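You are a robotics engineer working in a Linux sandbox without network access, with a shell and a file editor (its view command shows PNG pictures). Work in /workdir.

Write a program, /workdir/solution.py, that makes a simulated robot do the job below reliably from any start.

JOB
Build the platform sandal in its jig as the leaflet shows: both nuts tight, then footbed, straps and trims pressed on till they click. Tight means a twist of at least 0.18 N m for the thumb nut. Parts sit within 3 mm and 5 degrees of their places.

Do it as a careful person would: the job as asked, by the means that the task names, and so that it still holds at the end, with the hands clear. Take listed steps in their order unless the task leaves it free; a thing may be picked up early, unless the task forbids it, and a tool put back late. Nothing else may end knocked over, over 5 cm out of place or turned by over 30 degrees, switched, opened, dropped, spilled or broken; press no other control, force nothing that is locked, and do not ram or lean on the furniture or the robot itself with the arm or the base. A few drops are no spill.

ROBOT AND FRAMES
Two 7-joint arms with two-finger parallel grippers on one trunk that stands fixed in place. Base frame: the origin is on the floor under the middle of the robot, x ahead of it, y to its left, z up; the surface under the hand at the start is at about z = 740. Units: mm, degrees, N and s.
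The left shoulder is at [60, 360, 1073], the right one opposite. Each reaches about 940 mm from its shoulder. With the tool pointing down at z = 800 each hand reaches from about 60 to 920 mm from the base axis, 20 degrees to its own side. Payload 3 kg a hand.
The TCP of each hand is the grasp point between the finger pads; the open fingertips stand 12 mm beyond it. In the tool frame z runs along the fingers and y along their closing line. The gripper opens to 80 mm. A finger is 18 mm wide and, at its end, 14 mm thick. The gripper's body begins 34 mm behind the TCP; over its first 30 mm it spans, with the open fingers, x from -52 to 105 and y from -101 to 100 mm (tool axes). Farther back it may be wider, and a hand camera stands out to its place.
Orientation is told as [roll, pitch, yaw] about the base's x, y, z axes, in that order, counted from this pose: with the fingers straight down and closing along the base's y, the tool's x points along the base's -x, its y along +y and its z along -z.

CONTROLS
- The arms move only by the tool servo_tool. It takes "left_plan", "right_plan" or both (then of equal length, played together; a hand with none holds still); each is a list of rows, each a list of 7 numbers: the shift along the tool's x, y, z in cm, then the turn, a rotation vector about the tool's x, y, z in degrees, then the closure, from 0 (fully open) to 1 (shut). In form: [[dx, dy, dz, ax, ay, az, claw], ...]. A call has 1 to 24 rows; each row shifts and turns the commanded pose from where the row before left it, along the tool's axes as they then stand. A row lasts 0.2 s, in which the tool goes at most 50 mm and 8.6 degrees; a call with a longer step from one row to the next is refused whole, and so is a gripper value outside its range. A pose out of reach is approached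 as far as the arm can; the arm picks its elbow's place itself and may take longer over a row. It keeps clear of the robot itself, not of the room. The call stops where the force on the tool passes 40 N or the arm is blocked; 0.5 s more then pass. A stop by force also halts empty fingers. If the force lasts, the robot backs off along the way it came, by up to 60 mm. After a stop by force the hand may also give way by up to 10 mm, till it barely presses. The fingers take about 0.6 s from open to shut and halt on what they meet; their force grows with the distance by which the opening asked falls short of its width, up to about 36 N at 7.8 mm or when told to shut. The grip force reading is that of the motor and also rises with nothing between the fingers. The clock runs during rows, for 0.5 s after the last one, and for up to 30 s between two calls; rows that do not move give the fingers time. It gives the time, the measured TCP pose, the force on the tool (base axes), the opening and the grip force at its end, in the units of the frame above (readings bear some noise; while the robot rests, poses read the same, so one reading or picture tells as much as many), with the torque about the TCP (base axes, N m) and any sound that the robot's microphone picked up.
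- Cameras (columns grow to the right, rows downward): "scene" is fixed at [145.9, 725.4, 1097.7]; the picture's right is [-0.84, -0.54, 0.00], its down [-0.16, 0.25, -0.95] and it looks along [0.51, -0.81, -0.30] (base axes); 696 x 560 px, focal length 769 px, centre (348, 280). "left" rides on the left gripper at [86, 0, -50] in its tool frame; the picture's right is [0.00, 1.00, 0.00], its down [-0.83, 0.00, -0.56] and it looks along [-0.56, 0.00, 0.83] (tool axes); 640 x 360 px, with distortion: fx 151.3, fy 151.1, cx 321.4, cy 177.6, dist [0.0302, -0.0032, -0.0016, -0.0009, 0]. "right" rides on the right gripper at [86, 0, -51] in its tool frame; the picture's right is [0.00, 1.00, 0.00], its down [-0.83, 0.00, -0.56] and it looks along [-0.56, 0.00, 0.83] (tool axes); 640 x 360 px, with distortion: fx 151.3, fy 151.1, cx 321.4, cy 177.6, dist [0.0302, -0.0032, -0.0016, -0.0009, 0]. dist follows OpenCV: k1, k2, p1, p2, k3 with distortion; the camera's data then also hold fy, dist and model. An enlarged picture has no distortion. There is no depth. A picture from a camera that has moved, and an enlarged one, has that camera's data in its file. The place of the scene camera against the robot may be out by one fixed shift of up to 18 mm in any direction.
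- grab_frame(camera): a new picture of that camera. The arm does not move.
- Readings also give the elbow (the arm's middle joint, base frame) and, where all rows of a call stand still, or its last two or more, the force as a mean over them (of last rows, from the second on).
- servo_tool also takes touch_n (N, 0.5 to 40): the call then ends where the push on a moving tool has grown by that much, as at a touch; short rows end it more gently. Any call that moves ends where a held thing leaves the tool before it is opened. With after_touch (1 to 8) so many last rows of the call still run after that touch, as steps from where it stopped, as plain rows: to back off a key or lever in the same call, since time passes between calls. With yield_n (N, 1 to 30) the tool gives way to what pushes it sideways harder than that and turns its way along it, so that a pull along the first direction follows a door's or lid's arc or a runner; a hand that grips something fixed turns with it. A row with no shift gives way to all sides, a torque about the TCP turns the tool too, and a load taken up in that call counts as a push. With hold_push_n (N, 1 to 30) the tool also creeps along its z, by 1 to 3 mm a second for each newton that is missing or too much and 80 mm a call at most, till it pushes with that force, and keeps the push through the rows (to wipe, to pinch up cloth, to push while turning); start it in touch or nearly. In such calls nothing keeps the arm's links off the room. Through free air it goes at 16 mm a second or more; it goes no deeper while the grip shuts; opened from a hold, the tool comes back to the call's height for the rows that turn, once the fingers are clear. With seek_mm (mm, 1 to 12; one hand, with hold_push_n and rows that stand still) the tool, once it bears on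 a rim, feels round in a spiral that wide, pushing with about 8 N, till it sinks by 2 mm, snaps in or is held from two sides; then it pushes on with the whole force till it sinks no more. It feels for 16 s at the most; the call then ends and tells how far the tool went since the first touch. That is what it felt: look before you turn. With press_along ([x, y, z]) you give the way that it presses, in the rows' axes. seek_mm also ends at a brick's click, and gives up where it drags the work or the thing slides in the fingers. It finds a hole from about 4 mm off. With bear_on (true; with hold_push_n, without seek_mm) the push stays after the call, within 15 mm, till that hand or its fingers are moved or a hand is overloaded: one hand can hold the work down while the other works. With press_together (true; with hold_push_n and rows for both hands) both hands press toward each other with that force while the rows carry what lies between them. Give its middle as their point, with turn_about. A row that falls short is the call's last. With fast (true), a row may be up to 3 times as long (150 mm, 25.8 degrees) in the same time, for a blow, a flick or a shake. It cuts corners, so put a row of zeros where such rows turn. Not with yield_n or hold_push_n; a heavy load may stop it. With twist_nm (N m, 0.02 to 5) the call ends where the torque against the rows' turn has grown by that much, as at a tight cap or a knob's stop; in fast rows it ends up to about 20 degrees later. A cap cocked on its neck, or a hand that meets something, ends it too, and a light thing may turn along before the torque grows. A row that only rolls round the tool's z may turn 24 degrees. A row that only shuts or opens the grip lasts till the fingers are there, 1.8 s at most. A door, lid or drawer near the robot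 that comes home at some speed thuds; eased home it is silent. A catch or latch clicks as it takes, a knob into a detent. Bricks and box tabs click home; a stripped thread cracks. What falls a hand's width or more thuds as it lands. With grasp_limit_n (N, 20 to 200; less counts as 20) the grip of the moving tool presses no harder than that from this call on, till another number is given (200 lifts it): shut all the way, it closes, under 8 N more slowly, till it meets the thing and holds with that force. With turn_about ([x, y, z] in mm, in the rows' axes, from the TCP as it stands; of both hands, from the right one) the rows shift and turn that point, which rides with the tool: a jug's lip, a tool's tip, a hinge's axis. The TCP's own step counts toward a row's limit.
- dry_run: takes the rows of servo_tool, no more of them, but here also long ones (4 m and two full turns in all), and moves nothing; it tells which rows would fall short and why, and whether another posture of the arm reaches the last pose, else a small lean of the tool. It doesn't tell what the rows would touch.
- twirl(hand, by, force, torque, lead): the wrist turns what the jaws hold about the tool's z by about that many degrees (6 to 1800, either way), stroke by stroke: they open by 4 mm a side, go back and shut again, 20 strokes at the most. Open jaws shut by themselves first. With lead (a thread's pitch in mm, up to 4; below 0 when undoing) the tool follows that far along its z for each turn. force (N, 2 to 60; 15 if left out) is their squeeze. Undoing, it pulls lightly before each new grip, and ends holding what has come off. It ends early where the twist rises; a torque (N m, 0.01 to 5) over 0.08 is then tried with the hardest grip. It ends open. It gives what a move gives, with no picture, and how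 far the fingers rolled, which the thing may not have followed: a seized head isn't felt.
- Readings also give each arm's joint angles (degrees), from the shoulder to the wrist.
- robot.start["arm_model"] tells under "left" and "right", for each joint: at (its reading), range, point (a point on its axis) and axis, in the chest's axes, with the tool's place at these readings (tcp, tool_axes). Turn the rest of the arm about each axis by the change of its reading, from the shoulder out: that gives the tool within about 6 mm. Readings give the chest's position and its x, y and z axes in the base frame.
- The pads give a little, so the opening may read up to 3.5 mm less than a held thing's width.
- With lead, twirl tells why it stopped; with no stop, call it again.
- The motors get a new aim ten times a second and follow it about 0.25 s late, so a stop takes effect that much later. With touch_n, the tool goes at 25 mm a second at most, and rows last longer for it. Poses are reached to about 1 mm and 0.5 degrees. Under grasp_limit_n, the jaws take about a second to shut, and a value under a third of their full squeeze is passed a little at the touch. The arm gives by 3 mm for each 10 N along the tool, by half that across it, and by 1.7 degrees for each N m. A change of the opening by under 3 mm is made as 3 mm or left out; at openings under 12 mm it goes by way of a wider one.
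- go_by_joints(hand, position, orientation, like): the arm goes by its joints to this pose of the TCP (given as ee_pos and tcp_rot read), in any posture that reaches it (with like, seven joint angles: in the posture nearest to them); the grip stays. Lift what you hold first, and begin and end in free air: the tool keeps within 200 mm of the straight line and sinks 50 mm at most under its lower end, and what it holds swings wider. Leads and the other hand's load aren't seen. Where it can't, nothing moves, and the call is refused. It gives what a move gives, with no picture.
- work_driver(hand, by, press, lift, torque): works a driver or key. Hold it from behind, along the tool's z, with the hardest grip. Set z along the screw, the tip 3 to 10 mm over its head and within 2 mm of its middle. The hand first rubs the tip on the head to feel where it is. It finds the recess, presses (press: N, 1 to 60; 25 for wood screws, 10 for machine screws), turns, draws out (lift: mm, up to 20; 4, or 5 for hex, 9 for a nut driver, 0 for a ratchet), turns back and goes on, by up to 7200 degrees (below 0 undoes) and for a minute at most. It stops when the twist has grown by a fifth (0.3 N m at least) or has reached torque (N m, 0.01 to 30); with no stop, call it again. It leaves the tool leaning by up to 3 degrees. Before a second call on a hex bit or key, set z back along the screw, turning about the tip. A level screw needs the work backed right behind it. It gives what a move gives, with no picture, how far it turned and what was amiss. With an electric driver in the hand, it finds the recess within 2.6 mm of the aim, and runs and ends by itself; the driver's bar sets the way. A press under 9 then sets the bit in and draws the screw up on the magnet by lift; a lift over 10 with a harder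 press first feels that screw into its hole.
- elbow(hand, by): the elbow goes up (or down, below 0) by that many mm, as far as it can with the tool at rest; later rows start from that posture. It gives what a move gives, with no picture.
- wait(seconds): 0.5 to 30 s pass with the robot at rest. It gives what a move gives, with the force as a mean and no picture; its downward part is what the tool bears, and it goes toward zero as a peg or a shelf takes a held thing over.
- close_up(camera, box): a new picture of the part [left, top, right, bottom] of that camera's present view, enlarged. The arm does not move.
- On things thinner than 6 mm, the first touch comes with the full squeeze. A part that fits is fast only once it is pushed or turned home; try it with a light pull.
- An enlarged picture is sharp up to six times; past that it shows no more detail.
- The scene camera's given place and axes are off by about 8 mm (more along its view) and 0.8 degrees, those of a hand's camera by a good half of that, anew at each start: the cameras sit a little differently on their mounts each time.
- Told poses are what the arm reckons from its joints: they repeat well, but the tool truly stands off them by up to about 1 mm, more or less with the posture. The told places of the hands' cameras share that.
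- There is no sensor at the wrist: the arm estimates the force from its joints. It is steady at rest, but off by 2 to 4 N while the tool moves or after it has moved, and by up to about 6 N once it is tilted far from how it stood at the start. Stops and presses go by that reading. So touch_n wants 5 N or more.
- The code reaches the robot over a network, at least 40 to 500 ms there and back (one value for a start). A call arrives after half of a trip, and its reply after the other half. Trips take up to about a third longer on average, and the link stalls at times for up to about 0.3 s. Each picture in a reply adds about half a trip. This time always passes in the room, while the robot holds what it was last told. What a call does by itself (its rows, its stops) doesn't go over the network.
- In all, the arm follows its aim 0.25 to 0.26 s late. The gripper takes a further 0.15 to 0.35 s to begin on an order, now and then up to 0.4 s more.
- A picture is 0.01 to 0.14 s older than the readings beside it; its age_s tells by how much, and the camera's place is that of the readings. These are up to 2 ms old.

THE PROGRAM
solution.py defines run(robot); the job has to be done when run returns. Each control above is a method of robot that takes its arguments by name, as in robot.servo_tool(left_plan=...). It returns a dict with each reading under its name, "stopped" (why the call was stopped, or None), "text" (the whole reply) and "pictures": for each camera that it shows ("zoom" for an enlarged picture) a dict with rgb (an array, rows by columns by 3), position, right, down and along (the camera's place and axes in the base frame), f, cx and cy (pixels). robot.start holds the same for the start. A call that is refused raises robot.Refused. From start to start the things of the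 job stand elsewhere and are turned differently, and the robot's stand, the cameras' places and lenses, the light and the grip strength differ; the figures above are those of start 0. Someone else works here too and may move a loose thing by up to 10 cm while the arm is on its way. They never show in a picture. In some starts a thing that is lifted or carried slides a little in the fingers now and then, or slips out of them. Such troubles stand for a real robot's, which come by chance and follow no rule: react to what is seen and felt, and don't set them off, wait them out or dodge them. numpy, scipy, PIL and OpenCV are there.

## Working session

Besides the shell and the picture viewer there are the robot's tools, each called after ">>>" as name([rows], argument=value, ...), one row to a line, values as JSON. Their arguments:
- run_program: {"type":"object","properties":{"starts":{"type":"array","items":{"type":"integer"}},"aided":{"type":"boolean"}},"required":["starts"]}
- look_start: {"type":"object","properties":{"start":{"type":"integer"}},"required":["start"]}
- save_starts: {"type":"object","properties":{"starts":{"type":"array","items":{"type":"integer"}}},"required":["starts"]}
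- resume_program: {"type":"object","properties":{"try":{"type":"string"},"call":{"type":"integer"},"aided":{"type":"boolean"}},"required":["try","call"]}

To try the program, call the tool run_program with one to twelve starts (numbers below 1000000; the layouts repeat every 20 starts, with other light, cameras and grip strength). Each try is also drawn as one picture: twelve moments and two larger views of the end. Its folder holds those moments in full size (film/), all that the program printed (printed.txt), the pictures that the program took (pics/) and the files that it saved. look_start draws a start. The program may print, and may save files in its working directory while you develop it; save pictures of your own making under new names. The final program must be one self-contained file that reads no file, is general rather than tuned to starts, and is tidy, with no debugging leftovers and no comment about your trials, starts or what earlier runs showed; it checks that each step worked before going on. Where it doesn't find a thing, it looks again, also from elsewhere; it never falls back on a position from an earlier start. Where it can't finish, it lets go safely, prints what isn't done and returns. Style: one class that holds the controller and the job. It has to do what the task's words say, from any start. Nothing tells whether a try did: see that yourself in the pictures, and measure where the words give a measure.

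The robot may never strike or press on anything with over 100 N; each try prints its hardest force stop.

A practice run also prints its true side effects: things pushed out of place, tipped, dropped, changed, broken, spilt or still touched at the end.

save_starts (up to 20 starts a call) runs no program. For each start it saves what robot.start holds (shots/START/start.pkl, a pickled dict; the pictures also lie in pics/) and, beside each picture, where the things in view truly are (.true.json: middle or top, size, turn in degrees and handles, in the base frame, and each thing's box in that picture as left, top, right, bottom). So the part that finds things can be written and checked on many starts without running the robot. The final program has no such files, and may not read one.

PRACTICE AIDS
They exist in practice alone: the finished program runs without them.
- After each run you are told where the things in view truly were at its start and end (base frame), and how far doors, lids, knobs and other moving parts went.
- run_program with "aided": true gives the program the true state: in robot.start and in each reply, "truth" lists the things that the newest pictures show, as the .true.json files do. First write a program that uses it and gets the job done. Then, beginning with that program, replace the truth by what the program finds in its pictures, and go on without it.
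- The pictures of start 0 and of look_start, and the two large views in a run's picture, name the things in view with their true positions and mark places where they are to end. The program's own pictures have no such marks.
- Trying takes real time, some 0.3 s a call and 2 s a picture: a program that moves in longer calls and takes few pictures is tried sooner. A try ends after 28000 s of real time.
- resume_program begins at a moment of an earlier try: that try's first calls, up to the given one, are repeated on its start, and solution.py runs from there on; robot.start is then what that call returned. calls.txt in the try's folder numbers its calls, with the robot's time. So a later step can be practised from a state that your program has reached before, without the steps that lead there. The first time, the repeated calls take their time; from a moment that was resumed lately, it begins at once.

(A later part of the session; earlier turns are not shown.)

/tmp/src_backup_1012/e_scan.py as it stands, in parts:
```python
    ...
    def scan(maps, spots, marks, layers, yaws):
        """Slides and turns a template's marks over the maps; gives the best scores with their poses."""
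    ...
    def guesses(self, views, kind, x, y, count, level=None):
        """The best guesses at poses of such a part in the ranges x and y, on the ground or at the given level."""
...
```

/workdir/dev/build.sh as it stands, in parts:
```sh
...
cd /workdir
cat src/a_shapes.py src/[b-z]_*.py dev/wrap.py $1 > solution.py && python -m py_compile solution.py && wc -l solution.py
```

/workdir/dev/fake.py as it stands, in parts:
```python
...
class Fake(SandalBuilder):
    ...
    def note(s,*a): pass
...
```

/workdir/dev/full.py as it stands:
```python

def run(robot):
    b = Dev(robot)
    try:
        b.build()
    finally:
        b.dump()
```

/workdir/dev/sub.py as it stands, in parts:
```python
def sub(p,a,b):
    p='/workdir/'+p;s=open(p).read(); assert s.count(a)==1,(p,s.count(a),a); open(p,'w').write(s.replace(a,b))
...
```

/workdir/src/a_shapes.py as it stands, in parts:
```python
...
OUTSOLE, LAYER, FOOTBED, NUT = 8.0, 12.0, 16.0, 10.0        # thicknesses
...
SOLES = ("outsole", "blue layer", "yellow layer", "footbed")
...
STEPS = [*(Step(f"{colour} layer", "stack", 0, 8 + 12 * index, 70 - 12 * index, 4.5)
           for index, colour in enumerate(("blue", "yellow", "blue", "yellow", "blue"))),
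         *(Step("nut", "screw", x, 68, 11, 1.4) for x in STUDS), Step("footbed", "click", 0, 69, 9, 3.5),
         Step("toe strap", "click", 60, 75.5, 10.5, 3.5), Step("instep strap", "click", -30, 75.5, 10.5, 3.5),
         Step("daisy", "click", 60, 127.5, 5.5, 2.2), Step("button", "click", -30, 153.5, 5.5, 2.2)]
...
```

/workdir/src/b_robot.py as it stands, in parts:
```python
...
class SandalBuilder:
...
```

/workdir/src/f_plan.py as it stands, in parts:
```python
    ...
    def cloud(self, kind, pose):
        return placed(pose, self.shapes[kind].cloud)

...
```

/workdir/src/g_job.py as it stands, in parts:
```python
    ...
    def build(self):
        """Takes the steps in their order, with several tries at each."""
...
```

```bash
cd /workdir; awk 'length>120 && !/self\.note/ {print FILENAME":"FNR": "$0}' src/*.py; cat /tmp/f1 /tmp/f2 | cut -c1-260
```

```text
src/d_find.py:10:             for guess in self.guesses([view], "outsole", x + np.array([-220, 220]), point[1] + np.array([-400, 400]), 2):
src/e_scan.py:51:         score, yaws = self.scan(np.array(maps), spots, marks, lambda yaw: np.round((across + yaw) / 22.5).astype(int) % 8,
src/e_scan.py:148:         top = max([OUTSOLE] + [step.z + self.shapes[step.kind].face for step in STEPS[:self.done] if step.kind in SOLES])
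src/f_plan.py:150:         keep_off += [(self.cloud(sole.kind, sole.pose), 100) for sole in self.parts if sole.kind in SOLES and sole is not part]
src/g_job.py:225:         """Turns the nut with the hardest grip, at most till the fingers slip over a corner; tells whether it is tight."""
0 68s r:blu r:yel l:blu r:but/15 > l:yel l:blu r:nut l:nut drag:foo/0[ 0. 60.] r:foo r:toeW/12(13) > r:toe/45 r:insW > l:ins/45 r:dai r:but
1 73s r:blu r:yel l:blu r:but > l:yel l:blu r:nut l:nut drag:foo/0[ 0. 60.] r:foo r:toeW(14) > r:toe/40(10) r:insW > l:ins/45 r:dai r:but
2 27s r:blu r:yel l:blu r:nut/15 > r:yel l:blu r:nut r:nut drag:foo/0[-64.  64.] r:foo r:toeW/12(13) > r:toe/40(10) r:insW/12(15) > l:ins/40(9) r:dai r:but
3 80s r:blu r:yel l:blu r:but > r:nut > l:yel l:blu r:nut r:nut drag:foo/0[ 0. 60.] r:foo l:toeW/20(13) > r:toe/45 r:ins r:dai r:but
4 47s r:blu r:yel l:blu r:dai > r:nut > l:yel l:blu r:nut r:nut drag:foo/0[ 0. 60.] r:foo r:toe/9 > l:toe r:insW/12(10) > l:ins/40 r:dai r:but
5 38s r:blu r:yel l:blu r:yel drag:blu/0[-45. -78.] l:blu r:nut r:nut drag:foo/0[ 0. 60.] r:foo r:toeW(12) > r:toe/45 r:insW(12) > l:ins/45(9) r:dai r:but
6 36s r:blu r:yel l:blu r:nut > l:yel drag:blu/0[-23. -87.] l:blu r:nut r:nut drag:foo/0[ 0. 60.] r:foo r:toe r:insW > l:ins/45 r:dai r:but
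7 49s r:blu r:yel l:blu r:but > l:yel l:blu r:nut r:nut drag:foo/0[ 0. 60.] r:foo r:toe r:insW(9) > l:ins/40 r:dai r:but
8 130s r:blu r:yel l:blu r:dai/15 > r:but/15 > r:nut > l:nut/15 > l:toe/35 > l:yel l:blu r:nut l:toe/3 > l:nut drag:foo/0[-16.  58.] r:foo l:toe r:insW/12(10) > l:ins/45 r:dai r:but
10 28s r:blu r:yel l:blu l:yel l:blu r:nut l:nut drag:foo/0[ 0. 60.] r:foo l:toe l:insW/20(12) > l:ins/45 r:dai r:but
11 42s r:blu r:yel l:blu r:nut > r:yel drag:blu/0[-16. -58.] l:blu r:nut r:nut drag:foo/0[ 0. 60.] r:foo r:toe/14(13) > l:toe/15 r:insW > l:ins/45 r:dai r:but
12 103s r:blu r:yel l:blu r:but > r:nut > r:nut > l:yel drag:blu/0[ 42. -42.] l:blu r:nut r:nut drag:foo/0[ 0. 60.] r:foo l:toeW(11) > r:toe/45 r:insW > l:ins/45 r:dai r:but
13 71s r:blu r:yel l:blu r:but > r:nut > l:yel drag:blu/0[ 30. -52.] l:blu r:nut r:nut drag:foo/0[16. 58.] r:foo l:toeW/12(13) > r:toe/45 r:insW/12(10) > l:ins/40 r:dai r:but
14 67s r:blu r:yel l:blu r:dai > r:but > l:yel l:blu l:nut r:nut drag:foo/0[23. 87.] r:foo l:toe/2 > l:toe r:insW > l:ins/45 r:dai r:but
15 44s r:blu r:yel l:blu r:but/24(12) > r:nut > l:yel l:blu r:nut r:nut drag:foo/0[ 0. 60.] r:foo l:toeW/20(13) > r:toe/45 r:insW(9) > l:ins/55 r:dai r:but
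16 38s r:blu r:yel l:blu l:yel l:blu l:nut r:nut/15(14) > r:nut drag:foo/0[ 0. 60.] r:foo l:toeW(12) > r:toe/45 r:ins r:dai r:but
17 49s r:blu r:yel l:blu r:nut/15 > l:yel drag:blu/0[ 16. -58.] l:blu r:nut r:nut(12) > r:nut drag:foo/0[ 0. 60.] r:foo r:toeW/20(14) > r:toe/40(10) r:insW/12(10) > l:ins/45 r:dai r:but
18 36s r:blu r:yel l:blu r:dai > r:yel l:blu r:nut r:nut drag:foo/0[ 0. 60.] r:foo r:toeW(11) > r:toe/45 r:insW(9) > l:ins/45 r:dai r:but
19 74s r:blu r:yel l:blu r:but > l:yel l:blu r:nut r:nut drag:foo/24[ 0. 90.] r:foo l:toeW(13) > r:toe/45 r:insW/12(10) > l:ins/40 r:dai r:but
```

```bash
cd /workdir/dev; cat > /tmp/a.py <<'EOF'
from sub import *
A,B,C,D,E,F,G=('src/'+n for n in('a_shapes.py','b_robot.py','c_vision.py','d_find.py','e_scan.py','f_plan.py','g_job.py'))
sub(D,'''            for guess in self.guesses([view], "outsole", x + np.array([-220, 220]), point[1] + np.array([-400, 400]), 2):
''','''            ranges = point[:2, None] + [(-220, 220), (-400, 400)]
            for guess in self.guesses([view], "outsole", *ranges, 2):
''')
sub(E,'''        score, yaws = self.scan(np.array(maps), spots, marks, lambda yaw: np.round((across + yaw) / 22.5).astype(int) % 8,
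''','''        score, yaws = self.scan(np.array(maps), spots, marks,
                                lambda yaw: np.round((across + yaw) / 22.5).astype(int) % 8,
''')
sub(E,'''        top = max([OUTSOLE] + [step.z + self.shapes[step.kind].face for step in STEPS[:self.done] if step.kind in SOLES])
''','''        soles = [step for step in STEPS[:self.done] if step.kind in SOLES]
        top = max((step.z + self.shapes[step.kind].face for step in soles), default=OUTSOLE)
''')
sub(F,'''        keep_off += [(self.cloud(sole.kind, sole.pose), 100) for sole in self.parts if sole.kind in SOLES and sole is not part]
''','''        keep_off += [(self.cloud(sole.kind, sole.pose), 100)
                     for sole in self.parts if sole.kind in SOLES and sole is not part]
''')
sub(G,'Turns the nut with the hardest grip, at most till the fingers slip over a corner; tells whether it is tight.','Turns the nut with the hardest grip, at most till the fingers slip round it; tells whether it is tight.')
EOF
python - < /tmp/a.py
cat > final.sh <<'EOF'
#!/bin/bash
# the tidy program: the sources without the dev notes
cd /workdir
{ cat src/a_shapes.py; printf '\n\n'; cat src/[b-z]_*.py; printf '\n\ndef run(robot):\n    SandalBuilder(robot).build()\n'; } | grep -v 'self\.note(' | python -c "
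import sys,re
s=sys.stdin.read()
s=re.sub(r'\n{4,}','\n\n\n',s)
s=re.sub(r'\n*(    # ---- )',r'\n\n\1',s)
sys.stdout.write(s)" > ${1:-solution.py}
python -m py_compile ${1:-solution.py} && wc -l ${1:-solution.py}
awk 'length>120' ${1:-solution.py}
EOF
bash final.sh /tmp/final.py; python -m pyflakes /tmp/final.py 2>&1 | head; python -m pycodestyle --max-line-length=120 /tmp/final.py 2>&1 | head; bash build.sh dev/full.py; cat /tmp/f1 | tail -1 | cut -c1-250; pgrep -f fake.py
```

```text
1571 /tmp/final.py
python3.13: No module named pyflakes
python3.13: No module named pycodestyle
1645 solution.py
9 48s l:blu r:yel r:blu r:nut > r:nut > l:yel drag:blu/0[ 23. -87.] l:blu r:nut r:nut drag:foo/0[ 0. 60.] r:foo r:toe r:insW(10) > l:ins/40 r:dai r:but
```

>>> run_program(starts=[46,49,50,52,53,54,62,63,67,68,76,78], aided=true)

```text
start 46: the program ran to its end; ended at 1153 s after 563 calls; force stops 0; side effects: none; picture: runs/028_start46/film.png
truly, at the start (base frame, mm): platform layer middle [655.0, 160.0, 756.0], turned 0.0 degrees; platform layer middle [655.0, -310.0, 756.0], turned 0.0 degrees; platform layer middle [655.0, -420.0, 756.0], turned 0.0 degrees; platform layer middle [655.0, 50.0, 756.0], turned 0.0 degrees; platform layer middle [716.0, 308.0, 756.0], turned -173.0 degrees; thumb nut middle [661.0, -46.0, 755.0], turned -21.0 degrees; thumb nut middle [676.0, -215.0, 755.0], turned 150.0 degrees; sandal footbed middle [655.0, -530.0, 758.0], turned 0.0 degrees; toe strap middle [763.0, -72.0, 778.0], turned 0.0 degrees; instep strap middle [796.0, -212.0, 763.0], turned -5.0 degrees; daisy trim middle [690.0, -102.0, 758.0], turned 90.0 degrees; strap button middle [690.0, -158.0, 757.0], turned 90.0 degrees; sandal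 outsole middle [580.0, -130.0, 789.0], turned -90.0 degrees; sandal project board middle [655.0, -130.0, 748.0], turned -90.0 degrees; napkin middle [640.0, 461.0, 756.0], its own corners [[776.0, 460.0, 741.0], [677.0, 420.0, 742.0], [550.0, 522.0, 741.0], [656.0, 583.0, 741.0]], 31% lying open
truly, at the end (base frame, mm): platform layer middle [582.0, -130.0, 788.0], turned -90.0 degrees; platform layer middle [582.0, -130.0, 800.0], turned -90.0 degrees; platform layer middle [581.0, -130.0, 764.0], turned -90.0 degrees; platform layer middle [581.0, -131.0, 776.0], turned -90.0 degrees; platform layer middle [581.0, -130.0, 812.0], turned -90.0 degrees; thumb nut middle [581.0, -48.0, 823.0], turned 62.0 degrees; thumb nut middle [581.0, -152.0, 823.0], turned -44.0 degrees; sandal footbed middle [581.0, -130.0, 827.0], turned -90.0 degrees; toe strap middle [580.0, -190.0, 854.0], turned 89.0 degrees; instep strap middle [581.0, -100.0, 867.0], turned 89.0 degrees; daisy trim middle [580.0, -190.0, 886.0], turned -91.0 degrees; strap button middle [581.0, -100.0, 911.0], turned 14.0 degrees; napkin middle [640.0, 461.0, 756.0], its own corners [[776.0, 460.0, 741.0], [677.0, 420.0, 742.0], [550.0, 522.0, 741.0], [656.0, 583.0, 741.0]], 31% lying open; blue t-shirt middle [680.0, -745.0, 776.0], its own corners (two of the hem, then the upper outer ends) [[675.0, -666.0, 745.0], [683.0, -738.0, 745.0], [581.0, -794.0, 745.0], [756.0, -690.0, 745.0]], the middle of its top edge [657.0, -829.0, 749.0], 20% lying open; laundry tub middle [670.0, -742.0, 785.0], turned 0.0 degrees
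Step 2: the yellow layer is not where it was.
Step 8: the right arm did not get through (stopped in row 3 (right hand): the held thing left the tool; the commanded pose is now the measured one).
The sandal is built.
calls 563 clock 1152.9 real 1975 cpu 118

start 49: the program ran to its end; ended at 1173 s after 523 calls; force stops 0; side effects: none; picture: runs/028_start49/film.png
truly, at the start (base frame, mm): platform layer middle [655.0, 160.0, 756.0], turned 0.0 degrees; platform layer middle [655.0, -310.0, 756.0], turned 0.0 degrees; platform layer middle [695.0, -423.0, 756.0], turned 178.0 degrees; platform layer middle [655.0, 50.0, 756.0], turned 0.0 degrees; platform layer middle [592.0, 307.0, 756.0], turned 167.0 degrees; thumb nut middle [653.0, -50.0, 755.0], turned 30.0 degrees; thumb nut middle [660.0, -228.0, 755.0], turned 59.0 degrees; sandal footbed middle [655.0, -530.0, 758.0], turned 0.0 degrees; toe strap middle [763.0, -72.0, 778.0], turned 0.0 degrees; instep strap middle [803.0, -168.0, 761.0], turned -22.0 degrees; daisy trim middle [673.0, -110.0, 758.0], turned -4.0 degrees; strap button middle [690.0, -158.0, 757.0], turned 90.0 degrees; napkin middle [640.0, 461.0, 756.0], its own corners [[776.0, 460.0, 741.0], [677.0, 420.0, 742.0], [550.0, 522.0, 741.0], [656.0, 583.0, 741.0]], 31% lying open; sandal outsole middle [580.0, -130.0, 789.0], turned -90.0 degrees; sandal project board middle [655.0, -130.0, 748.0], turned -90.0 degrees
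truly, at the end (base frame, mm): platform layer middle [581.0, -130.0, 764.0], turned -90.0 degrees; platform layer middle [581.0, -130.0, 776.0], turned -90.0 degrees; platform layer middle [581.0, -130.0, 788.0], turned -90.0 degrees; platform layer middle [581.0, -130.0, 800.0], turned -90.0 degrees; platform layer middle [581.0, -130.0, 812.0], turned -91.0 degrees; thumb nut middle [580.0, -152.0, 823.0], turned -78.0 degrees; thumb nut middle [581.0, -48.0, 823.0], turned -60.0 degrees; sandal footbed middle [580.0, -130.0, 827.0], turned -90.0 degrees; toe strap middle [580.0, -190.0, 854.0], turned 90.0 degrees; instep strap middle [581.0, -100.0, 867.0], turned 90.0 degrees; daisy trim middle [580.0, -190.0, 886.0], turned 180.0 degrees; strap button middle [581.0, -100.0, 911.0], turned 14.0 degrees; napkin middle [640.0, 461.0, 756.0], its own corners [[776.0, 460.0, 741.0], [677.0, 420.0, 742.0], [550.0, 522.0, 741.0], [656.0, 583.0, 741.0]], 31% lying open; blue t-shirt middle [680.0, -745.0, 776.0], its own corners (two of the hem, then the upper outer ends) [[675.0, -666.0, 745.0], [683.0, -738.0, 745.0], [581.0, -794.0, 745.0], [756.0, -690.0, 745.0]], the middle of its top edge [657.0, -829.0, 749.0], 20% lying open; laundry tub middle [670.0, -742.0, 785.0], turned 0.0 degrees
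Step 3: the right arm did not get through (stopped in row 3 (right hand): the held thing left the tool; the commanded pose is now the measured one).
The sandal is built.
calls 523 clock 1172.9 real 1959 cpu 110

start 50: the program ran to its end; ended at 1093 s after 451 calls; force stops 0; side effects: none; picture: runs/028_start50/film.png
truly, at the start (base frame, mm): platform layer middle [655.0, 260.0, 756.0], turned 0.0 degrees; platform layer middle [655.0, -210.0, 756.0], turned 0.0 degrees; platform layer middle [655.0, -320.0, 756.0], turned 0.0 degrees; platform layer middle [655.0, 150.0, 756.0], turned 0.0 degrees; platform layer middle [655.0, 370.0, 756.0], turned 0.0 degrees; thumb nut middle [697.0, 66.0, 755.0], turned 99.0 degrees; thumb nut middle [676.0, -117.0, 755.0], turned 0.0 degrees; sandal footbed middle [655.0, -430.0, 758.0], turned 0.0 degrees; toe strap middle [763.0, 28.0, 778.0], turned 0.0 degrees; instep strap middle [782.0, -74.0, 763.0], turned -7.0 degrees; daisy trim middle [690.0, -2.0, 758.0], turned 90.0 degrees; strap button middle [690.0, -58.0, 757.0], turned 90.0 degrees; sandal outsole middle [580.0, -30.0, 789.0], turned -90.0 degrees; sandal project board middle [655.0, -30.0, 748.0], turned -90.0 degrees; sandal leaflet middle [925.0, -48.0, 873.0], turned -90.0 degrees; napkin middle [640.0, 561.0, 756.0], its own corners [[776.0, 560.0, 741.0], [677.0, 520.0, 742.0], [550.0, 622.0, 741.0], [656.0, 683.0, 741.0]], 31% lying open
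truly, at the end (base frame, mm): platform layer middle [580.0, -29.0, 788.0], turned -90.0 degrees; platform layer middle [581.0, -29.0, 776.0], turned -90.0 degrees; platform layer middle [580.0, -29.0, 764.0], turned -90.0 degrees; platform layer middle [580.0, -29.0, 800.0], turned -90.0 degrees; platform layer middle [580.0, -29.0, 812.0], turned -90.0 degrees; thumb nut middle [580.0, -51.0, 823.0], turned 70.0 degrees; thumb nut middle [581.0, 53.0, 823.0], turned -63.0 degrees; sandal footbed middle [580.0, -29.0, 827.0], turned -91.0 degrees; toe strap middle [580.0, -89.0, 854.0], turned -90.0 degrees; instep strap middle [581.0, 1.0, 867.0], turned 89.0 degrees; daisy trim middle [580.0, -89.0, 886.0], turned -90.0 degrees; strap button middle [581.0, 1.0, 911.0], turned 16.0 degrees; napkin middle [640.0, 561.0, 756.0], its own corners [[776.0, 560.0, 741.0], [677.0, 520.0, 742.0], [550.0, 622.0, 741.0], [656.0, 683.0, 741.0]], 31% lying open; blue t-shirt middle [680.0, -645.0, 776.0], its own corners (two of the hem, then the upper outer ends) [[675.0, -566.0, 745.0], [683.0, -638.0, 745.0], [581.0, -694.0, 745.0], [756.0, -590.0, 745.0]], the middle of its top edge [657.0, -729.0, 749.0], 20% lying open; laundry tub middle [670.0, -642.0, 785.0], turned 0.0 degrees
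Step 5: the nut is not where it was.
The sandal is built.
calls 451 clock 1092.6 real 1877 cpu 97

start 52: the program ran to its end; ended at 1793 s after 885 calls; force stops 0; side effects: none; picture: runs/028_start52/film.png
truly, at the start (base frame, mm): platform layer middle [655.0, 210.0, 756.0], turned 0.0 degrees; platform layer middle [655.0, -260.0, 756.0], turned 0.0 degrees; platform layer middle [655.0, -370.0, 756.0], turned 0.0 degrees; platform layer middle [655.0, 100.0, 756.0], turned 0.0 degrees; platform layer middle [705.0, 333.0, 756.0], turned -3.0 degrees; thumb nut middle [652.0, 11.0, 755.0], turned 30.0 degrees; thumb nut middle [666.0, -162.0, 755.0], turned -94.0 degrees; sandal footbed middle [655.0, -480.0, 758.0], turned 0.0 degrees; toe strap middle [767.0, 26.0, 763.0], turned 110.0 degrees; instep strap middle [737.0, -125.0, 763.0], turned -110.0 degrees; daisy trim middle [690.0, -52.0, 758.0], turned 90.0 degrees; strap button middle [648.0, -105.0, 757.0], turned -76.0 degrees; sandal outsole middle [580.0, -80.0, 789.0], turned -90.0 degrees; sandal project board middle [655.0, -80.0, 748.0], turned -90.0 degrees; napkin middle [640.0, 511.0, 756.0], its own corners [[776.0, 510.0, 741.0], [677.0, 470.0, 742.0], [550.0, 572.0, 741.0], [656.0, 633.0, 741.0]], 31% lying open
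truly, at the end (base frame, mm): platform layer middle [580.0, -79.0, 788.0], turned -91.0 degrees; platform layer middle [581.0, -79.0, 776.0], turned -91.0 degrees; platform layer middle [580.0, -79.0, 764.0], turned -90.0 degrees; platform layer middle [580.0, -80.0, 800.0], turned -91.0 degrees; platform layer middle [581.0, -80.0, 812.0], turned -91.0 degrees; thumb nut middle [580.0, -101.0, 823.0], turned 118.0 degrees; thumb nut middle [581.0, 3.0, 823.0], turned -65.0 degrees; sandal footbed middle [580.0, -79.0, 827.0], turned -91.0 degrees; toe strap middle [580.0, -139.0, 854.0], turned -91.0 degrees; instep strap middle [580.0, -49.0, 867.0], turned 89.0 degrees; daisy trim middle [580.0, -139.0, 886.0], turned -90.0 degrees; strap button middle [580.0, -49.0, 911.0], turned -115.0 degrees; napkin middle [640.0, 511.0, 756.0], its own corners [[776.0, 510.0, 741.0], [677.0, 470.0, 742.0], [550.0, 572.0, 741.0], [656.0, 633.0, 741.0]], 31% lying open; blue t-shirt middle [680.0, -695.0, 776.0], its own corners (two of the hem, then the upper outer ends) [[675.0, -616.0, 745.0], [683.0, -688.0, 745.0], [581.0, -744.0, 745.0], [756.0, -640.0, 745.0]], the middle of its top edge [657.0, -779.0, 749.0], 20% lying open; laundry tub middle [670.0, -692.0, 785.0], turned 0.0 degrees
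Step 1: the blue layer has slid too far in the fingers.
Step 3: the left arm did not get through (stopped in row 3 (left hand): the held thing left the tool; the commanded pose is now the measured one).
Step 3: the blue layer has slipped out of the fingers.
Step 3: the blue layer has slipped out of the fingers.
Step 4: the button has slipped out of the fingers.
Step 7: the nut is not where it was.
Step 9: the hand met something on its way to the toe strap.
The sandal is built.
calls 885 clock 1792.8 real 2722 cpu 242

start 53: the program ran to its end; ended at 1119 s after 511 calls; force stops 0; side effects: none; picture: runs/028_start53/film.png
truly, at the start (base frame, mm): platform layer middle [655.0, 260.0, 756.0], turned 0.0 degrees; platform layer middle [655.0, -210.0, 756.0], turned 0.0 degrees; platform layer middle [655.0, -320.0, 756.0], turned 0.0 degrees; platform layer middle [655.0, 150.0, 756.0], turned 0.0 degrees; platform layer middle [675.0, 387.0, 756.0], turned -171.0 degrees; thumb nut middle [661.0, 69.0, 755.0], turned -66.0 degrees; thumb nut middle [676.0, -139.0, 755.0], turned 109.0 degrees; sandal footbed middle [615.0, -423.0, 758.0], turned 179.0 degrees; toe strap middle [791.0, 23.0, 763.0], turned 6.0 degrees; instep strap middle [755.0, -117.0, 763.0], turned 23.0 degrees; daisy trim middle [690.0, -2.0, 758.0], turned 90.0 degrees; strap button middle [660.0, -68.0, 757.0], turned -179.0 degrees; sandal outsole middle [580.0, -30.0, 789.0], turned -90.0 degrees; sandal project board middle [655.0, -30.0, 748.0], turned -90.0 degrees; sandal leaflet middle [929.0, -35.0, 873.0], turned -91.0 degrees; napkin middle [641.0, 561.0, 756.0], its own corners [[777.0, 559.0, 741.0], [677.0, 519.0, 742.0], [551.0, 622.0, 741.0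], [657.0, 683.0, 741.0]], 31% lying open
truly, at the end (base frame, mm): platform layer middle [581.0, -31.0, 788.0], turned -90.0 degrees; platform layer middle [581.0, -31.0, 776.0], turned -90.0 degrees; platform layer middle [580.0, -31.0, 764.0], turned -90.0 degrees; platform layer middle [580.0, -31.0, 800.0], turned -90.0 degrees; platform layer middle [580.0, -31.0, 812.0], turned -90.0 degrees; thumb nut middle [581.0, 51.0, 823.0], turned -151.0 degrees; thumb nut middle [580.0, -53.0, 823.0], turned -62.0 degrees; sandal footbed middle [580.0, -31.0, 827.0], turned -90.0 degrees; toe strap middle [580.0, -91.0, 854.0], turned -91.0 degrees; instep strap middle [580.0, -1.0, 867.0], turned 90.0 degrees; daisy trim middle [580.0, -91.0, 886.0], turned -90.0 degrees; strap button middle [580.0, -1.0, 911.0], turned 16.0 degrees; napkin middle [641.0, 561.0, 756.0], its own corners [[777.0, 559.0, 741.0], [677.0, 519.0, 742.0], [551.0, 622.0, 741.0], [657.0, 683.0, 741.0]], 31% lying open; blue t-shirt middle [679.0, -645.0, 776.0], its own corners (two of the hem, then the upper outer ends) [[675.0, -566.0, 745.0], [683.0, -638.0, 745.0], [581.0, -694.0, 745.0], [756.0, -590.0, 745.0]], the middle of its top edge [656.0, -729.0, 749.0], 20% lying open; laundry tub middle [670.0, -642.0, 785.0], turned 0.0 degrees
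The sandal is built.
calls 511 clock 1118.5 real 1968 cpu 101

start 54: the program ran to its end; ended at 1784 s after 1065 calls; force stops 0; side effects: none; picture: runs/028_start54/film.png
truly, at the start (base frame, mm): platform layer middle [655.0, 210.0, 756.0], turned 0.0 degrees; platform layer middle [655.0, -260.0, 756.0], turned 0.0 degrees; platform layer middle [655.0, -370.0, 756.0], turned 0.0 degrees; platform layer middle [655.0, 100.0, 756.0], turned 0.0 degrees; platform layer middle [655.0, 320.0, 756.0], turned 0.0 degrees; thumb nut middle [667.0, 19.0, 755.0], turned -124.0 degrees; thumb nut middle [690.0, -170.0, 755.0], turned 90.0 degrees; sandal footbed middle [636.0, -484.0, 758.0], turned -175.0 degrees; toe strap middle [763.0, -22.0, 778.0], turned 0.0 degrees; instep strap middle [769.0, -118.0, 763.0], turned -40.0 degrees; daisy trim middle [663.0, -59.0, 758.0], turned -24.0 degrees; strap button middle [666.0, -128.0, 757.0], turned 7.0 degrees; sandal outsole middle [580.0, -80.0, 789.0], turned -90.0 degrees; sandal project board middle [655.0, -80.0, 748.0], turned -90.0 degrees; napkin middle [641.0, 511.0, 756.0], its own corners [[777.0, 509.0, 741.0], [677.0, 469.0, 742.0], [551.0, 572.0, 741.0], [657.0, 633.0, 741.0]], 31% lying open
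truly, at the end (base frame, mm): platform layer middle [580.0, -80.0, 788.0], turned -90.0 degrees; platform layer middle [579.0, -81.0, 776.0], turned -90.0 degrees; platform layer middle [580.0, -80.0, 764.0], turned -91.0 degrees; platform layer middle [579.0, -80.0, 800.0], turned -90.0 degrees; platform layer middle [580.0, -80.0, 812.0], turned -90.0 degrees; thumb nut middle [580.0, -102.0, 823.0], turned 80.0 degrees; thumb nut middle [580.0, 2.0, 823.0], turned -63.0 degrees; sandal footbed middle [580.0, -80.0, 827.0], turned -90.0 degrees; toe strap middle [580.0, -140.0, 854.0], turned 90.0 degrees; instep strap middle [580.0, -50.0, 867.0], turned 90.0 degrees; daisy trim middle [580.0, -140.0, 886.0], turned -63.0 degrees; strap button middle [652.0, -295.0, 757.0], turned -175.0 degrees; napkin middle [641.0, 511.0, 756.0], its own corners [[777.0, 509.0, 741.0], [677.0, 469.0, 742.0], [551.0, 572.0, 741.0], [657.0, 633.0, 741.0]], 31% lying open; blue t-shirt middle [679.0, -695.0, 776.0], its own corners (two of the hem, then the upper outer ends) [[675.0, -616.0, 745.0], [683.0, -688.0, 745.0], [581.0, -744.0, 745.0], [756.0, -640.0, 745.0]], the middle of its top edge [656.0, -779.0, 749.0], 20% lying open; laundry tub middle [670.0, -692.0, 785.0], turned 0.0 degrees
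Step 7: the nut would not go onto its seat.
Step 11: the daisy does not sit as it should.
Step 11: no daisy was found.
Step 11: no daisy was found.
Step 11: no daisy was found.
Step 11: no daisy was found.
Not fitted: daisy, button.
calls 1065 clock 1784.0 real 2687 cpu 162

start 62: the program ran to its end; ended at 1060 s after 490 calls; force stops 0; side effects: none; picture: runs/028_start62/film.png
truly, at the start (base frame, mm): platform layer middle [755.0, 160.0, 756.0], turned 0.0 degrees; platform layer middle [755.0, -310.0, 756.0], turned 0.0 degrees; platform layer middle [755.0, -420.0, 756.0], turned 0.0 degrees; platform layer middle [755.0, 50.0, 756.0], turned 0.0 degrees; platform layer middle [755.0, 270.0, 756.0], turned 0.0 degrees; thumb nut middle [790.0, -40.0, 755.0], turned 90.0 degrees; thumb nut middle [783.0, -230.0, 755.0], turned -93.0 degrees; sandal footbed middle [796.0, -529.0, 758.0], turned 174.0 degrees; toe strap middle [854.0, -155.0, 763.0], turned 146.0 degrees; instep strap middle [879.0, -205.0, 763.0], turned -29.0 degrees; daisy trim middle [790.0, -102.0, 758.0], turned 90.0 degrees; strap button middle [796.0, -188.0, 757.0], turned 176.0 degrees; sandal outsole middle [680.0, -130.0, 789.0], turned -90.0 degrees; sandal project board middle [755.0, -130.0, 748.0], turned -90.0 degrees; napkin middle [740.0, 461.0, 756.0], its own corners [[876.0, 460.0, 741.0], [777.0, 420.0, 742.0], [650.0, 522.0, 741.0], [756.0, 583.0, 741.0]], 31% lying open
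truly, at the end (base frame, mm): platform layer middle [681.0, -131.0, 788.0], turned -91.0 degrees; platform layer middle [680.0, -131.0, 800.0], turned -91.0 degrees; platform layer middle [681.0, -130.0, 764.0], turned -90.0 degrees; platform layer middle [681.0, -131.0, 776.0], turned -91.0 degrees; platform layer middle [681.0, -131.0, 812.0], turned -91.0 degrees; thumb nut middle [681.0, -48.0, 823.0], turned 156.0 degrees; thumb nut middle [680.0, -152.0, 823.0], turned 167.0 degrees; sandal footbed middle [680.0, -130.0, 827.0], turned -91.0 degrees; toe strap middle [679.0, -190.0, 854.0], turned -90.0 degrees; instep strap middle [681.0, -100.0, 867.0], turned 89.0 degrees; daisy trim middle [679.0, -190.0, 886.0], turned -90.0 degrees; strap button middle [681.0, -100.0, 911.0], turned 87.0 degrees; napkin middle [740.0, 461.0, 756.0], its own corners [[876.0, 460.0, 741.0], [777.0, 420.0, 742.0], [650.0, 522.0, 741.0], [756.0, 583.0, 741.0]], 31% lying open; blue t-shirt middle [780.0, -745.0, 776.0], its own corners (two of the hem, then the upper outer ends) [[775.0, -666.0, 745.0], [783.0, -738.0, 745.0], [681.0, -794.0, 745.0], [856.0, -690.0, 745.0]], the middle of its top edge [757.0, -829.0, 749.0], 20% lying open; laundry tub middle [770.0, -742.0, 785.0], turned 0.0 degrees
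Step 4: the yellow layer is not where it was.
The sandal is built.
calls 490 clock 1060.1 real 1733 cpu 88

start 63: the program ran to its end; ended at 2012 s after 903 calls; force stops 0; side effects: none; picture: runs/028_start63/film.png
truly, at the start (base frame, mm): platform layer middle [655.0, 260.0, 756.0], turned 0.0 degrees; platform layer middle [655.0, -210.0, 756.0], turned 0.0 degrees; platform layer middle [655.0, -320.0, 756.0], turned 0.0 degrees; platform layer middle [655.0, 150.0, 756.0], turned 0.0 degrees; platform layer middle [655.0, 370.0, 756.0], turned 0.0 degrees; thumb nut middle [655.0, 56.0, 755.0], turned 175.0 degrees; thumb nut middle [690.0, -120.0, 755.0], turned 90.0 degrees; sandal footbed middle [655.0, -430.0, 758.0], turned 0.0 degrees; toe strap middle [756.0, 13.0, 763.0], turned 162.0 degrees; instep strap middle [763.0, -88.0, 791.0], turned 0.0 degrees; daisy trim middle [690.0, -2.0, 758.0], turned 90.0 degrees; strap button middle [648.0, -113.0, 757.0], turned -85.0 degrees; sandal outsole middle [580.0, -30.0, 789.0], turned -90.0 degrees; sandal project board middle [655.0, -30.0, 748.0], turned -90.0 degrees; sandal leaflet middle [925.0, -65.0, 873.0], turned -88.0 degrees; blue t-shirt middle [679.0, -645.0, 776.0], its own corners (two of the hem, then the upper outer ends) [[675.0, -566.0, 745.0], [683.0, -638.0, 745.0], [581.0, -694.0, 745.0], [756.0, -590.0, 745.0]], the middle of its top edge [656.0, -729.0, 749.0], 20% lying open
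truly, at the end (base frame, mm): platform layer middle [581.0, -31.0, 788.0], turned -90.0 degrees; platform layer middle [581.0, -30.0, 776.0], turned -90.0 degrees; platform layer middle [581.0, -30.0, 764.0], turned -90.0 degrees; platform layer middle [581.0, -31.0, 800.0], turned -91.0 degrees; platform layer middle [581.0, -30.0, 812.0], turned -90.0 degrees; thumb nut middle [580.0, -52.0, 823.0], turned 69.0 degrees; thumb nut middle [581.0, 52.0, 823.0], turned 69.0 degrees; sandal footbed middle [581.0, -30.0, 827.0], turned -90.0 degrees; toe strap middle [580.0, -90.0, 854.0], turned -90.0 degrees; instep strap middle [581.0, 0.0, 867.0], turned 90.0 degrees; daisy trim middle [580.0, -90.0, 886.0], turned -91.0 degrees; strap button middle [581.0, 0.0, 911.0], turned 28.0 degrees; napkin middle [641.0, 561.0, 756.0], its own corners [[777.0, 559.0, 741.0], [677.0, 519.0, 742.0], [551.0, 622.0, 741.0], [657.0, 683.0, 741.0]], 31% lying open; blue t-shirt middle [679.0, -645.0, 776.0], its own corners (two of the hem, then the upper outer ends) [[675.0, -566.0, 745.0], [683.0, -638.0, 745.0], [581.0, -694.0, 745.0], [756.0, -590.0, 745.0]], the middle of its top edge [656.0, -729.0, 749.0], 20% lying open; laundry tub middle [670.0, -642.0, 785.0], turned 0.0 degrees
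Step 4: the yellow layer is not where it was.
Step 6: the nut has slipped out of the fingers.
Step 11: the daisy would not go onto its seat.
The sandal is built.
calls 903 clock 2011.5 real 2779 cpu 201

start 67: the program ran to its end; ended at 1059 s after 416 calls; force stops 0; side effects: none; picture: runs/028_start67/film.png
truly, at the start (base frame, mm): platform layer middle [655.0, 110.0, 756.0], turned 0.0 degrees; platform layer middle [655.0, -360.0, 756.0], turned 0.0 degrees; platform layer middle [655.0, -470.0, 756.0], turned 0.0 degrees; platform layer middle [655.0, 0.0, 756.0], turned 0.0 degrees; platform layer middle [655.0, 220.0, 756.0], turned 0.0 degrees; thumb nut middle [672.0, -96.0, 755.0], turned -116.0 degrees; thumb nut middle [690.0, -270.0, 755.0], turned 90.0 degrees; sandal footbed middle [655.0, -580.0, 758.0], turned 0.0 degrees; toe strap middle [763.0, -122.0, 778.0], turned 0.0 degrees; instep strap middle [756.0, -219.0, 763.0], turned 142.0 degrees; daisy trim middle [690.0, -152.0, 758.0], turned 90.0 degrees; strap button middle [669.0, -208.0, 757.0], turned 60.0 degrees; sandal outsole middle [580.0, -180.0, 789.0], turned -90.0 degrees; sandal project board middle [655.0, -180.0, 748.0], turned -90.0 degrees; napkin middle [640.0, 411.0, 756.0], its own corners [[776.0, 410.0, 741.0], [677.0, 370.0, 742.0], [550.0, 472.0, 741.0], [656.0, 533.0, 741.0]], 31% lying open; sandal leaflet middle [921.0, -184.0, 873.0], turned -90.0 degrees
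truly, at the end (base frame, mm): platform layer middle [580.0, -180.0, 788.0], turned -90.0 degrees; platform layer middle [581.0, -180.0, 776.0], turned -90.0 degrees; platform layer middle [581.0, -180.0, 764.0], turned -90.0 degrees; platform layer middle [581.0, -180.0, 800.0], turned -90.0 degrees; platform layer middle [580.0, -180.0, 812.0], turned -90.0 degrees; thumb nut middle [580.0, -202.0, 823.0], turned 40.0 degrees; thumb nut middle [580.0, -98.0, 823.0], turned -12.0 degrees; sandal footbed middle [580.0, -180.0, 827.0], turned -90.0 degrees; toe strap middle [580.0, -240.0, 854.0], turned 90.0 degrees; instep strap middle [580.0, -150.0, 867.0], turned 90.0 degrees; daisy trim middle [580.0, -240.0, 886.0], turned -90.0 degrees; strap button middle [580.0, -150.0, 911.0], turned -179.0 degrees; napkin middle [640.0, 411.0, 756.0], its own corners [[776.0, 410.0, 741.0], [677.0, 370.0, 742.0], [550.0, 472.0, 741.0], [656.0, 533.0, 741.0]], 31% lying open; blue t-shirt middle [680.0, -795.0, 776.0], its own corners (two of the hem, then the upper outer ends) [[675.0, -716.0, 745.0], [683.0, -788.0, 745.0], [581.0, -844.0, 745.0], [756.0, -740.0, 745.0]], the middle of its top edge [657.0, -879.0, 749.0], 20% lying open; laundry tub middle [670.0, -792.0, 785.0], turned 0.0 degrees
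The sandal is built.
calls 416 clock 1058.5 real 1675 cpu 81

start 68: the program ran to its end; ended at 1610 s after 969 calls; force stops 0; side effects: none; picture: runs/028_start68/film.png
truly, at the start (base frame, mm): platform layer middle [755.0, 260.0, 756.0], turned 0.0 degrees; platform layer middle [755.0, -210.0, 756.0], turned 0.0 degrees; platform layer middle [755.0, -320.0, 756.0], turned 0.0 degrees; platform layer middle [755.0, 150.0, 756.0], turned 0.0 degrees; platform layer middle [755.0, 370.0, 756.0], turned 0.0 degrees; thumb nut middle [790.0, 60.0, 755.0], turned 90.0 degrees; thumb nut middle [753.0, -118.0, 755.0], turned -77.0 degrees; sandal footbed middle [811.0, -421.0, 758.0], turned -3.0 degrees; toe strap middle [863.0, 28.0, 778.0], turned 0.0 degrees; instep strap middle [852.0, -107.0, 763.0], turned -77.0 degrees; daisy trim middle [775.0, -8.0, 758.0], turned 35.0 degrees; strap button middle [796.0, -77.0, 757.0], turned 100.0 degrees; sandal outsole middle [680.0, -30.0, 789.0], turned -90.0 degrees; sandal project board middle [755.0, -30.0, 748.0], turned -90.0 degrees
truly, at the end (base frame, mm): platform layer middle [681.0, -30.0, 788.0], turned -91.0 degrees; platform layer middle [681.0, -30.0, 776.0], turned -91.0 degrees; platform layer middle [681.0, -30.0, 764.0], turned -91.0 degrees; platform layer middle [681.0, -30.0, 800.0], turned -91.0 degrees; platform layer middle [681.0, -30.0, 812.0], turned -91.0 degrees; thumb nut middle [681.0, 52.0, 823.0], turned -110.0 degrees; thumb nut middle [680.0, -52.0, 823.0], turned -46.0 degrees; sandal footbed middle [681.0, -30.0, 827.0], turned -91.0 degrees; toe strap middle [680.0, -90.0, 854.0], turned 89.0 degrees; instep strap middle [681.0, 0.0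, 867.0], turned 89.0 degrees; daisy trim middle [680.0, -90.0, 886.0], turned -136.0 degrees; strap button middle [681.0, 0.0, 911.0], turned 14.0 degrees; napkin middle [740.0, 561.0, 756.0], its own corners [[876.0, 560.0, 741.0], [777.0, 520.0, 742.0], [650.0, 622.0, 741.0], [756.0, 683.0, 741.0]], 31% lying open; blue t-shirt middle [780.0, -645.0, 776.0], its own corners (two of the hem, then the upper outer ends) [[775.0, -566.0, 745.0], [783.0, -638.0, 745.0], [681.0, -694.0, 745.0], [856.0, -590.0, 745.0]], the middle of its top edge [757.0, -729.0, 749.0], 20% lying open; laundry tub middle [770.0, -642.0, 785.0], turned 0.0 degrees
Step 7: the nut is not where it was.
Step 11: the daisy would not go onto its seat.
The sandal is built.
calls 969 clock 1609.6 real 2555 cpu 145

start 76: the program ran to its end; ended at 875 s after 419 calls; force stops 0; side effects: none; picture: runs/028_start76/film.png
truly, at the start (base frame, mm): platform layer middle [655.0, 260.0, 756.0], turned 0.0 degrees; platform layer middle [655.0, -210.0, 756.0], turned 0.0 degrees; platform layer middle [655.0, -320.0, 756.0], turned 0.0 degrees; platform layer middle [655.0, 150.0, 756.0], turned 0.0 degrees; platform layer middle [655.0, 370.0, 756.0], turned 0.0 degrees; thumb nut middle [690.0, 60.0, 755.0], turned 90.0 degrees; thumb nut middle [699.0, -129.0, 755.0], turned 161.0 degrees; sandal footbed middle [655.0, -430.0, 758.0], turned 0.0 degrees; toe strap middle [777.0, 48.0, 763.0], turned -161.0 degrees; instep strap middle [763.0, -88.0, 791.0], turned 0.0 degrees; daisy trim middle [679.0, 8.0, 758.0], turned 178.0 degrees; strap button middle [694.0, -84.0, 757.0], turned -85.0 degrees; sandal outsole middle [580.0, -30.0, 789.0], turned -90.0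 degrees; sandal project board middle [655.0, -30.0, 748.0], turned -90.0 degrees; sandal leaflet middle [925.0, -30.0, 873.0], turned -90.0 degrees
truly, at the end (base frame, mm): platform layer middle [581.0, -31.0, 788.0], turned -90.0 degrees; platform layer middle [581.0, -31.0, 776.0], turned -90.0 degrees; platform layer middle [580.0, -30.0, 764.0], turned -91.0 degrees; platform layer middle [581.0, -31.0, 800.0], turned -90.0 degrees; platform layer middle [580.0, -31.0, 812.0], turned -90.0 degrees; thumb nut middle [580.0, -52.0, 823.0], turned -164.0 degrees; thumb nut middle [581.0, 52.0, 823.0], turned 33.0 degrees; sandal footbed middle [580.0, -30.0, 827.0], turned -91.0 degrees; toe strap middle [579.0, -90.0, 854.0], turned -91.0 degrees; instep strap middle [581.0, 0.0, 867.0], turned 89.0 degrees; daisy trim middle [579.0, -90.0, 886.0], turned -1.0 degrees; strap button middle [581.0, 0.0, 911.0], turned -144.0 degrees; napkin middle [641.0, 561.0, 756.0], its own corners [[777.0, 559.0, 741.0], [677.0, 519.0, 742.0], [551.0, 622.0, 741.0], [657.0, 683.0, 741.0]], 31% lying open; blue t-shirt middle [679.0, -645.0, 776.0], its own corners (two of the hem, then the upper outer ends) [[675.0, -566.0, 745.0], [683.0, -638.0, 745.0], [581.0, -694.0, 745.0], [756.0, -590.0, 745.0]], the middle of its top edge [656.0, -729.0, 749.0], 20% lying open; laundry tub middle [670.0, -642.0, 785.0], turned 0.0 degrees
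The sandal is built.
calls 419 clock 874.9 real 1523 cpu 68

start 78: the program ran to its end; ended at 932 s after 460 calls; force stops 1, the hardest at 40 N; side effects: none; picture: runs/028_start78/film.png
truly, at the start (base frame, mm): platform layer middle [705.0, 110.0, 756.0], turned 0.0 degrees; platform layer middle [705.0, -360.0, 756.0], turned 0.0 degrees; platform layer middle [705.0, -470.0, 756.0], turned 0.0 degrees; platform layer middle [705.0, 0.0, 756.0], turned 0.0 degrees; platform layer middle [705.0, 220.0, 756.0], turned 0.0 degrees; thumb nut middle [740.0, -90.0, 755.0], turned 90.0 degrees; thumb nut middle [740.0, -270.0, 755.0], turned 90.0 degrees; sandal footbed middle [705.0, -580.0, 758.0], turned 0.0 degrees; toe strap middle [801.0, -112.0, 763.0], turned 51.0 degrees; instep strap middle [801.0, -182.0, 763.0], turned -4.0 degrees; daisy trim middle [721.0, -141.0, 758.0], turned 67.0 degrees; strap button middle [740.0, -208.0, 757.0], turned 90.0 degrees; sandal outsole middle [630.0, -180.0, 789.0], turned -90.0 degrees; sandal project board middle [705.0, -180.0, 748.0], turned -90.0 degrees; napkin middle [690.0, 411.0, 756.0], its own corners [[826.0, 410.0, 741.0], [727.0, 370.0, 742.0], [600.0, 472.0, 741.0], [706.0, 533.0, 741.0]], 31% lying open
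truly, at the end (base frame, mm): platform layer middle [630.0, -180.0, 788.0], turned -91.0 degrees; platform layer middle [631.0, -180.0, 776.0], turned -90.0 degrees; platform layer middle [631.0, -181.0, 764.0], turned -90.0 degrees; platform layer middle [631.0, -180.0, 800.0], turned -91.0 degrees; platform layer middle [630.0, -181.0, 812.0], turned -91.0 degrees; thumb nut middle [631.0, -98.0, 823.0], turned 177.0 degrees; thumb nut middle [630.0, -202.0, 823.0], turned -43.0 degrees; sandal footbed middle [630.0, -180.0, 827.0], turned -91.0 degrees; toe strap middle [630.0, -240.0, 854.0], turned -91.0 degrees; instep strap middle [631.0, -150.0, 867.0], turned 89.0 degrees; daisy trim middle [630.0, -240.0, 886.0], turned -45.0 degrees; strap button middle [631.0, -150.0, 911.0], turned 14.0 degrees; napkin middle [690.0, 411.0, 756.0], its own corners [[826.0, 410.0, 741.0], [727.0, 370.0, 742.0], [600.0, 472.0, 741.0], [706.0, 533.0, 741.0]], 31% lying open; blue t-shirt middle [730.0, -795.0, 776.0], its own corners (two of the hem, then the upper outer ends) [[725.0, -716.0, 745.0], [733.0, -788.0, 745.0], [631.0, -844.0, 745.0], [806.0, -740.0, 745.0]], the middle of its top edge [707.0, -879.0, 749.0], 20% lying open; laundry tub middle [720.0, -792.0, 785.0], turned 0.0 degrees
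The sandal is built.
calls 460 clock 931.6 real 1561 cpu 64
```

```bash
cd /workdir; awk '/STEP 10 daisy $/{f=1} f' runs/028_start54/notes.txt | head -60 | cut -c1-170
```

```text
512 t1038 STEP 10 daisy 
516 t1045   inspect [0.82, 0.82, 0.82, 0.82, 0.82, 0.82] [ 0.3 -0.4 -0.1] [0.  0.  0.2]
518 t1046   inspect [0.8, 0.8, 0.84, 0.79, 0.79, 0.83] [-0.2  0.2 -0.2] [ 0.   0.  -0.1]
519 t1049   feel 10  [ 0.6 -0.1  0.5] [-0.5, -0.2, 0.5] None
519 t1049 take daisy right w 37.838653011046155 [ 744. -296.  765.    0.    0.   -0.] cost 2.6
522 t1052   load q0.20 [ 0.4 -0.5  0.8] [-0.   0.6 -0.2] gap 36.8
524 t1054   sight plate q0.79 [-0.2  0.4 -0. ] [-0.  0.  0.]
526 t1056   load q0.25 [0.4 0.1 0.6] [-0.5 -0.4  0.2] gap 35.2
528 t1058   feel 6 stopped in row 3 (right hand): the force on the tool changed by as much as was asked; the commanded pose now lies on the row's line, as far along as th
528 t1058    hop 0 [0. 0. 0.] [-0.7  0.3 -4.8] 4.8 False
531 t1061   feel 6 stopped in row 3 (right hand): the force on the tool changed by as much as was asked; the commanded pose now lies on the row's line, as far along as th
531 t1061    hop 1 [ 0.5  0.4 -0. ] [ 0.4  0.3 -4.3] 4.3 False
534 t1064   feel 6 stopped in row 3 (right hand): the force on the tool changed by as much as was asked; the commanded pose now lies on the row's line, as far along as th
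534 t1064    hop 2 [-0.1 -0.9  0. ] [-0.1 -1.1 -4.5] 4.6 False
537 t1068   feel 6 stopped in row 3 (right hand): the force on the tool changed by as much as was asked; the commanded pose now lies on the row's line, as far along as th
537 t1068    hop 3 [-0.7  0.9 -0. ] [-0.5  1.4 -4.9] 4.9 False
540 t1071   feel 6 stopped in row 3 (right hand): the force on the tool changed by as much as was asked; the commanded pose now lies on the row's line, as far along as th
540 t1071    hop 4 [ 1.3 -0.2 -0. ] [ 0.6 -0.5 -1.2] 1.2 False
541 t1073    press 12 -0.39999999999997726 [-0.9, -0.1, 12.1] None
542 t1075    ! servo_tool snap 
542 t1075    press 20 -1.099999999999909 [-4.7, -2.5, 20.7] snap
548 t1080   sight footbed q0.53 [ 0.1 -0.  -0.3] [ 0.6 -0.9  0.4]
549 t1080   sight daisy q0.35 [-0.1  0.2 -0.5] [ -0.   -0.1 -12.6]
552 t1082   sight footbed q0.60 [-1.1 -0.3  0.4] [0.1 0.7 0.1]
553 t1082   sight daisy q0.33 [-0.3  0.2 -0. ] [  0.2  -0.1 -11.8]
553 t1082 TROUBLE ['attempt', 'carry_out', 'carry_out', 'finish'] Trouble('the daisy does not sit as it should')
553 t1082 STEP 10 daisy AGAIN
558 t1086   sight daisy q0.34 [-0.3  0.1 -0.1] [  0.7  -0.6 -12.2]
559 t1086   sight daisy q0.20 [-0.9  0.1 -0.5] [ 0.3 -0.4 -5.8]
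678 t1248 survey [('but', 651, -295, 756, 0.92)]
678 t1248 TROUBLE ['attempt', 'carry_out', 'carry_out', 'fetch'] Trouble('no daisy was found')
678 t1248 STEP 10 daisy AGAIN
683 t1252   sight daisy q0.31 [ 0.2  0.7 -1.1] [ -0.7   0.2 -11.4]
684 t1252   sight daisy q0.16 [ 0.2 -1.1 -0.3] [ 0.3  0.  -0.9]
801 t1406 survey [('but', 651, -295, 756, 0.91)]
801 t1406 TROUBLE ['attempt', 'carry_out', 'carry_out', 'fetch'] Trouble('no daisy was found')
801 t1406 STEP 10 daisy AGAIN
808 t1418   sight daisy q0.36 [ 0.3  0.1 -0.6] [ -0.2  -1.3 -12.2]
809 t1418   sight daisy q0.18 [ 0.2 -0.6 -1.1] [ 0.1  0.2 -5.7]
930 t1582 survey [('but', 650, -294, 756, 0.92)]
930 t1582 TROUBLE ['attempt', 'carry_out', 'carry_out', 'fetch'] Trouble('no daisy was found')
930 t1582 STEP 10 daisy AGAIN
938 t1598   sight daisy q0.42 [ 0.5  0.1 -0.9] [ -0.2   1.  -14. ]
939 t1598   sight daisy q0.20 [ 0.1 -0.8 -0.5] [ 0.7  0.1 -3. ]
1061 t1775 survey [('but', 651, -296, 756, 0.92)]
1061 t1775 TROUBLE ['attempt', 'carry_out', 'carry_out', 'fetch'] Trouble('no daisy was found')
```

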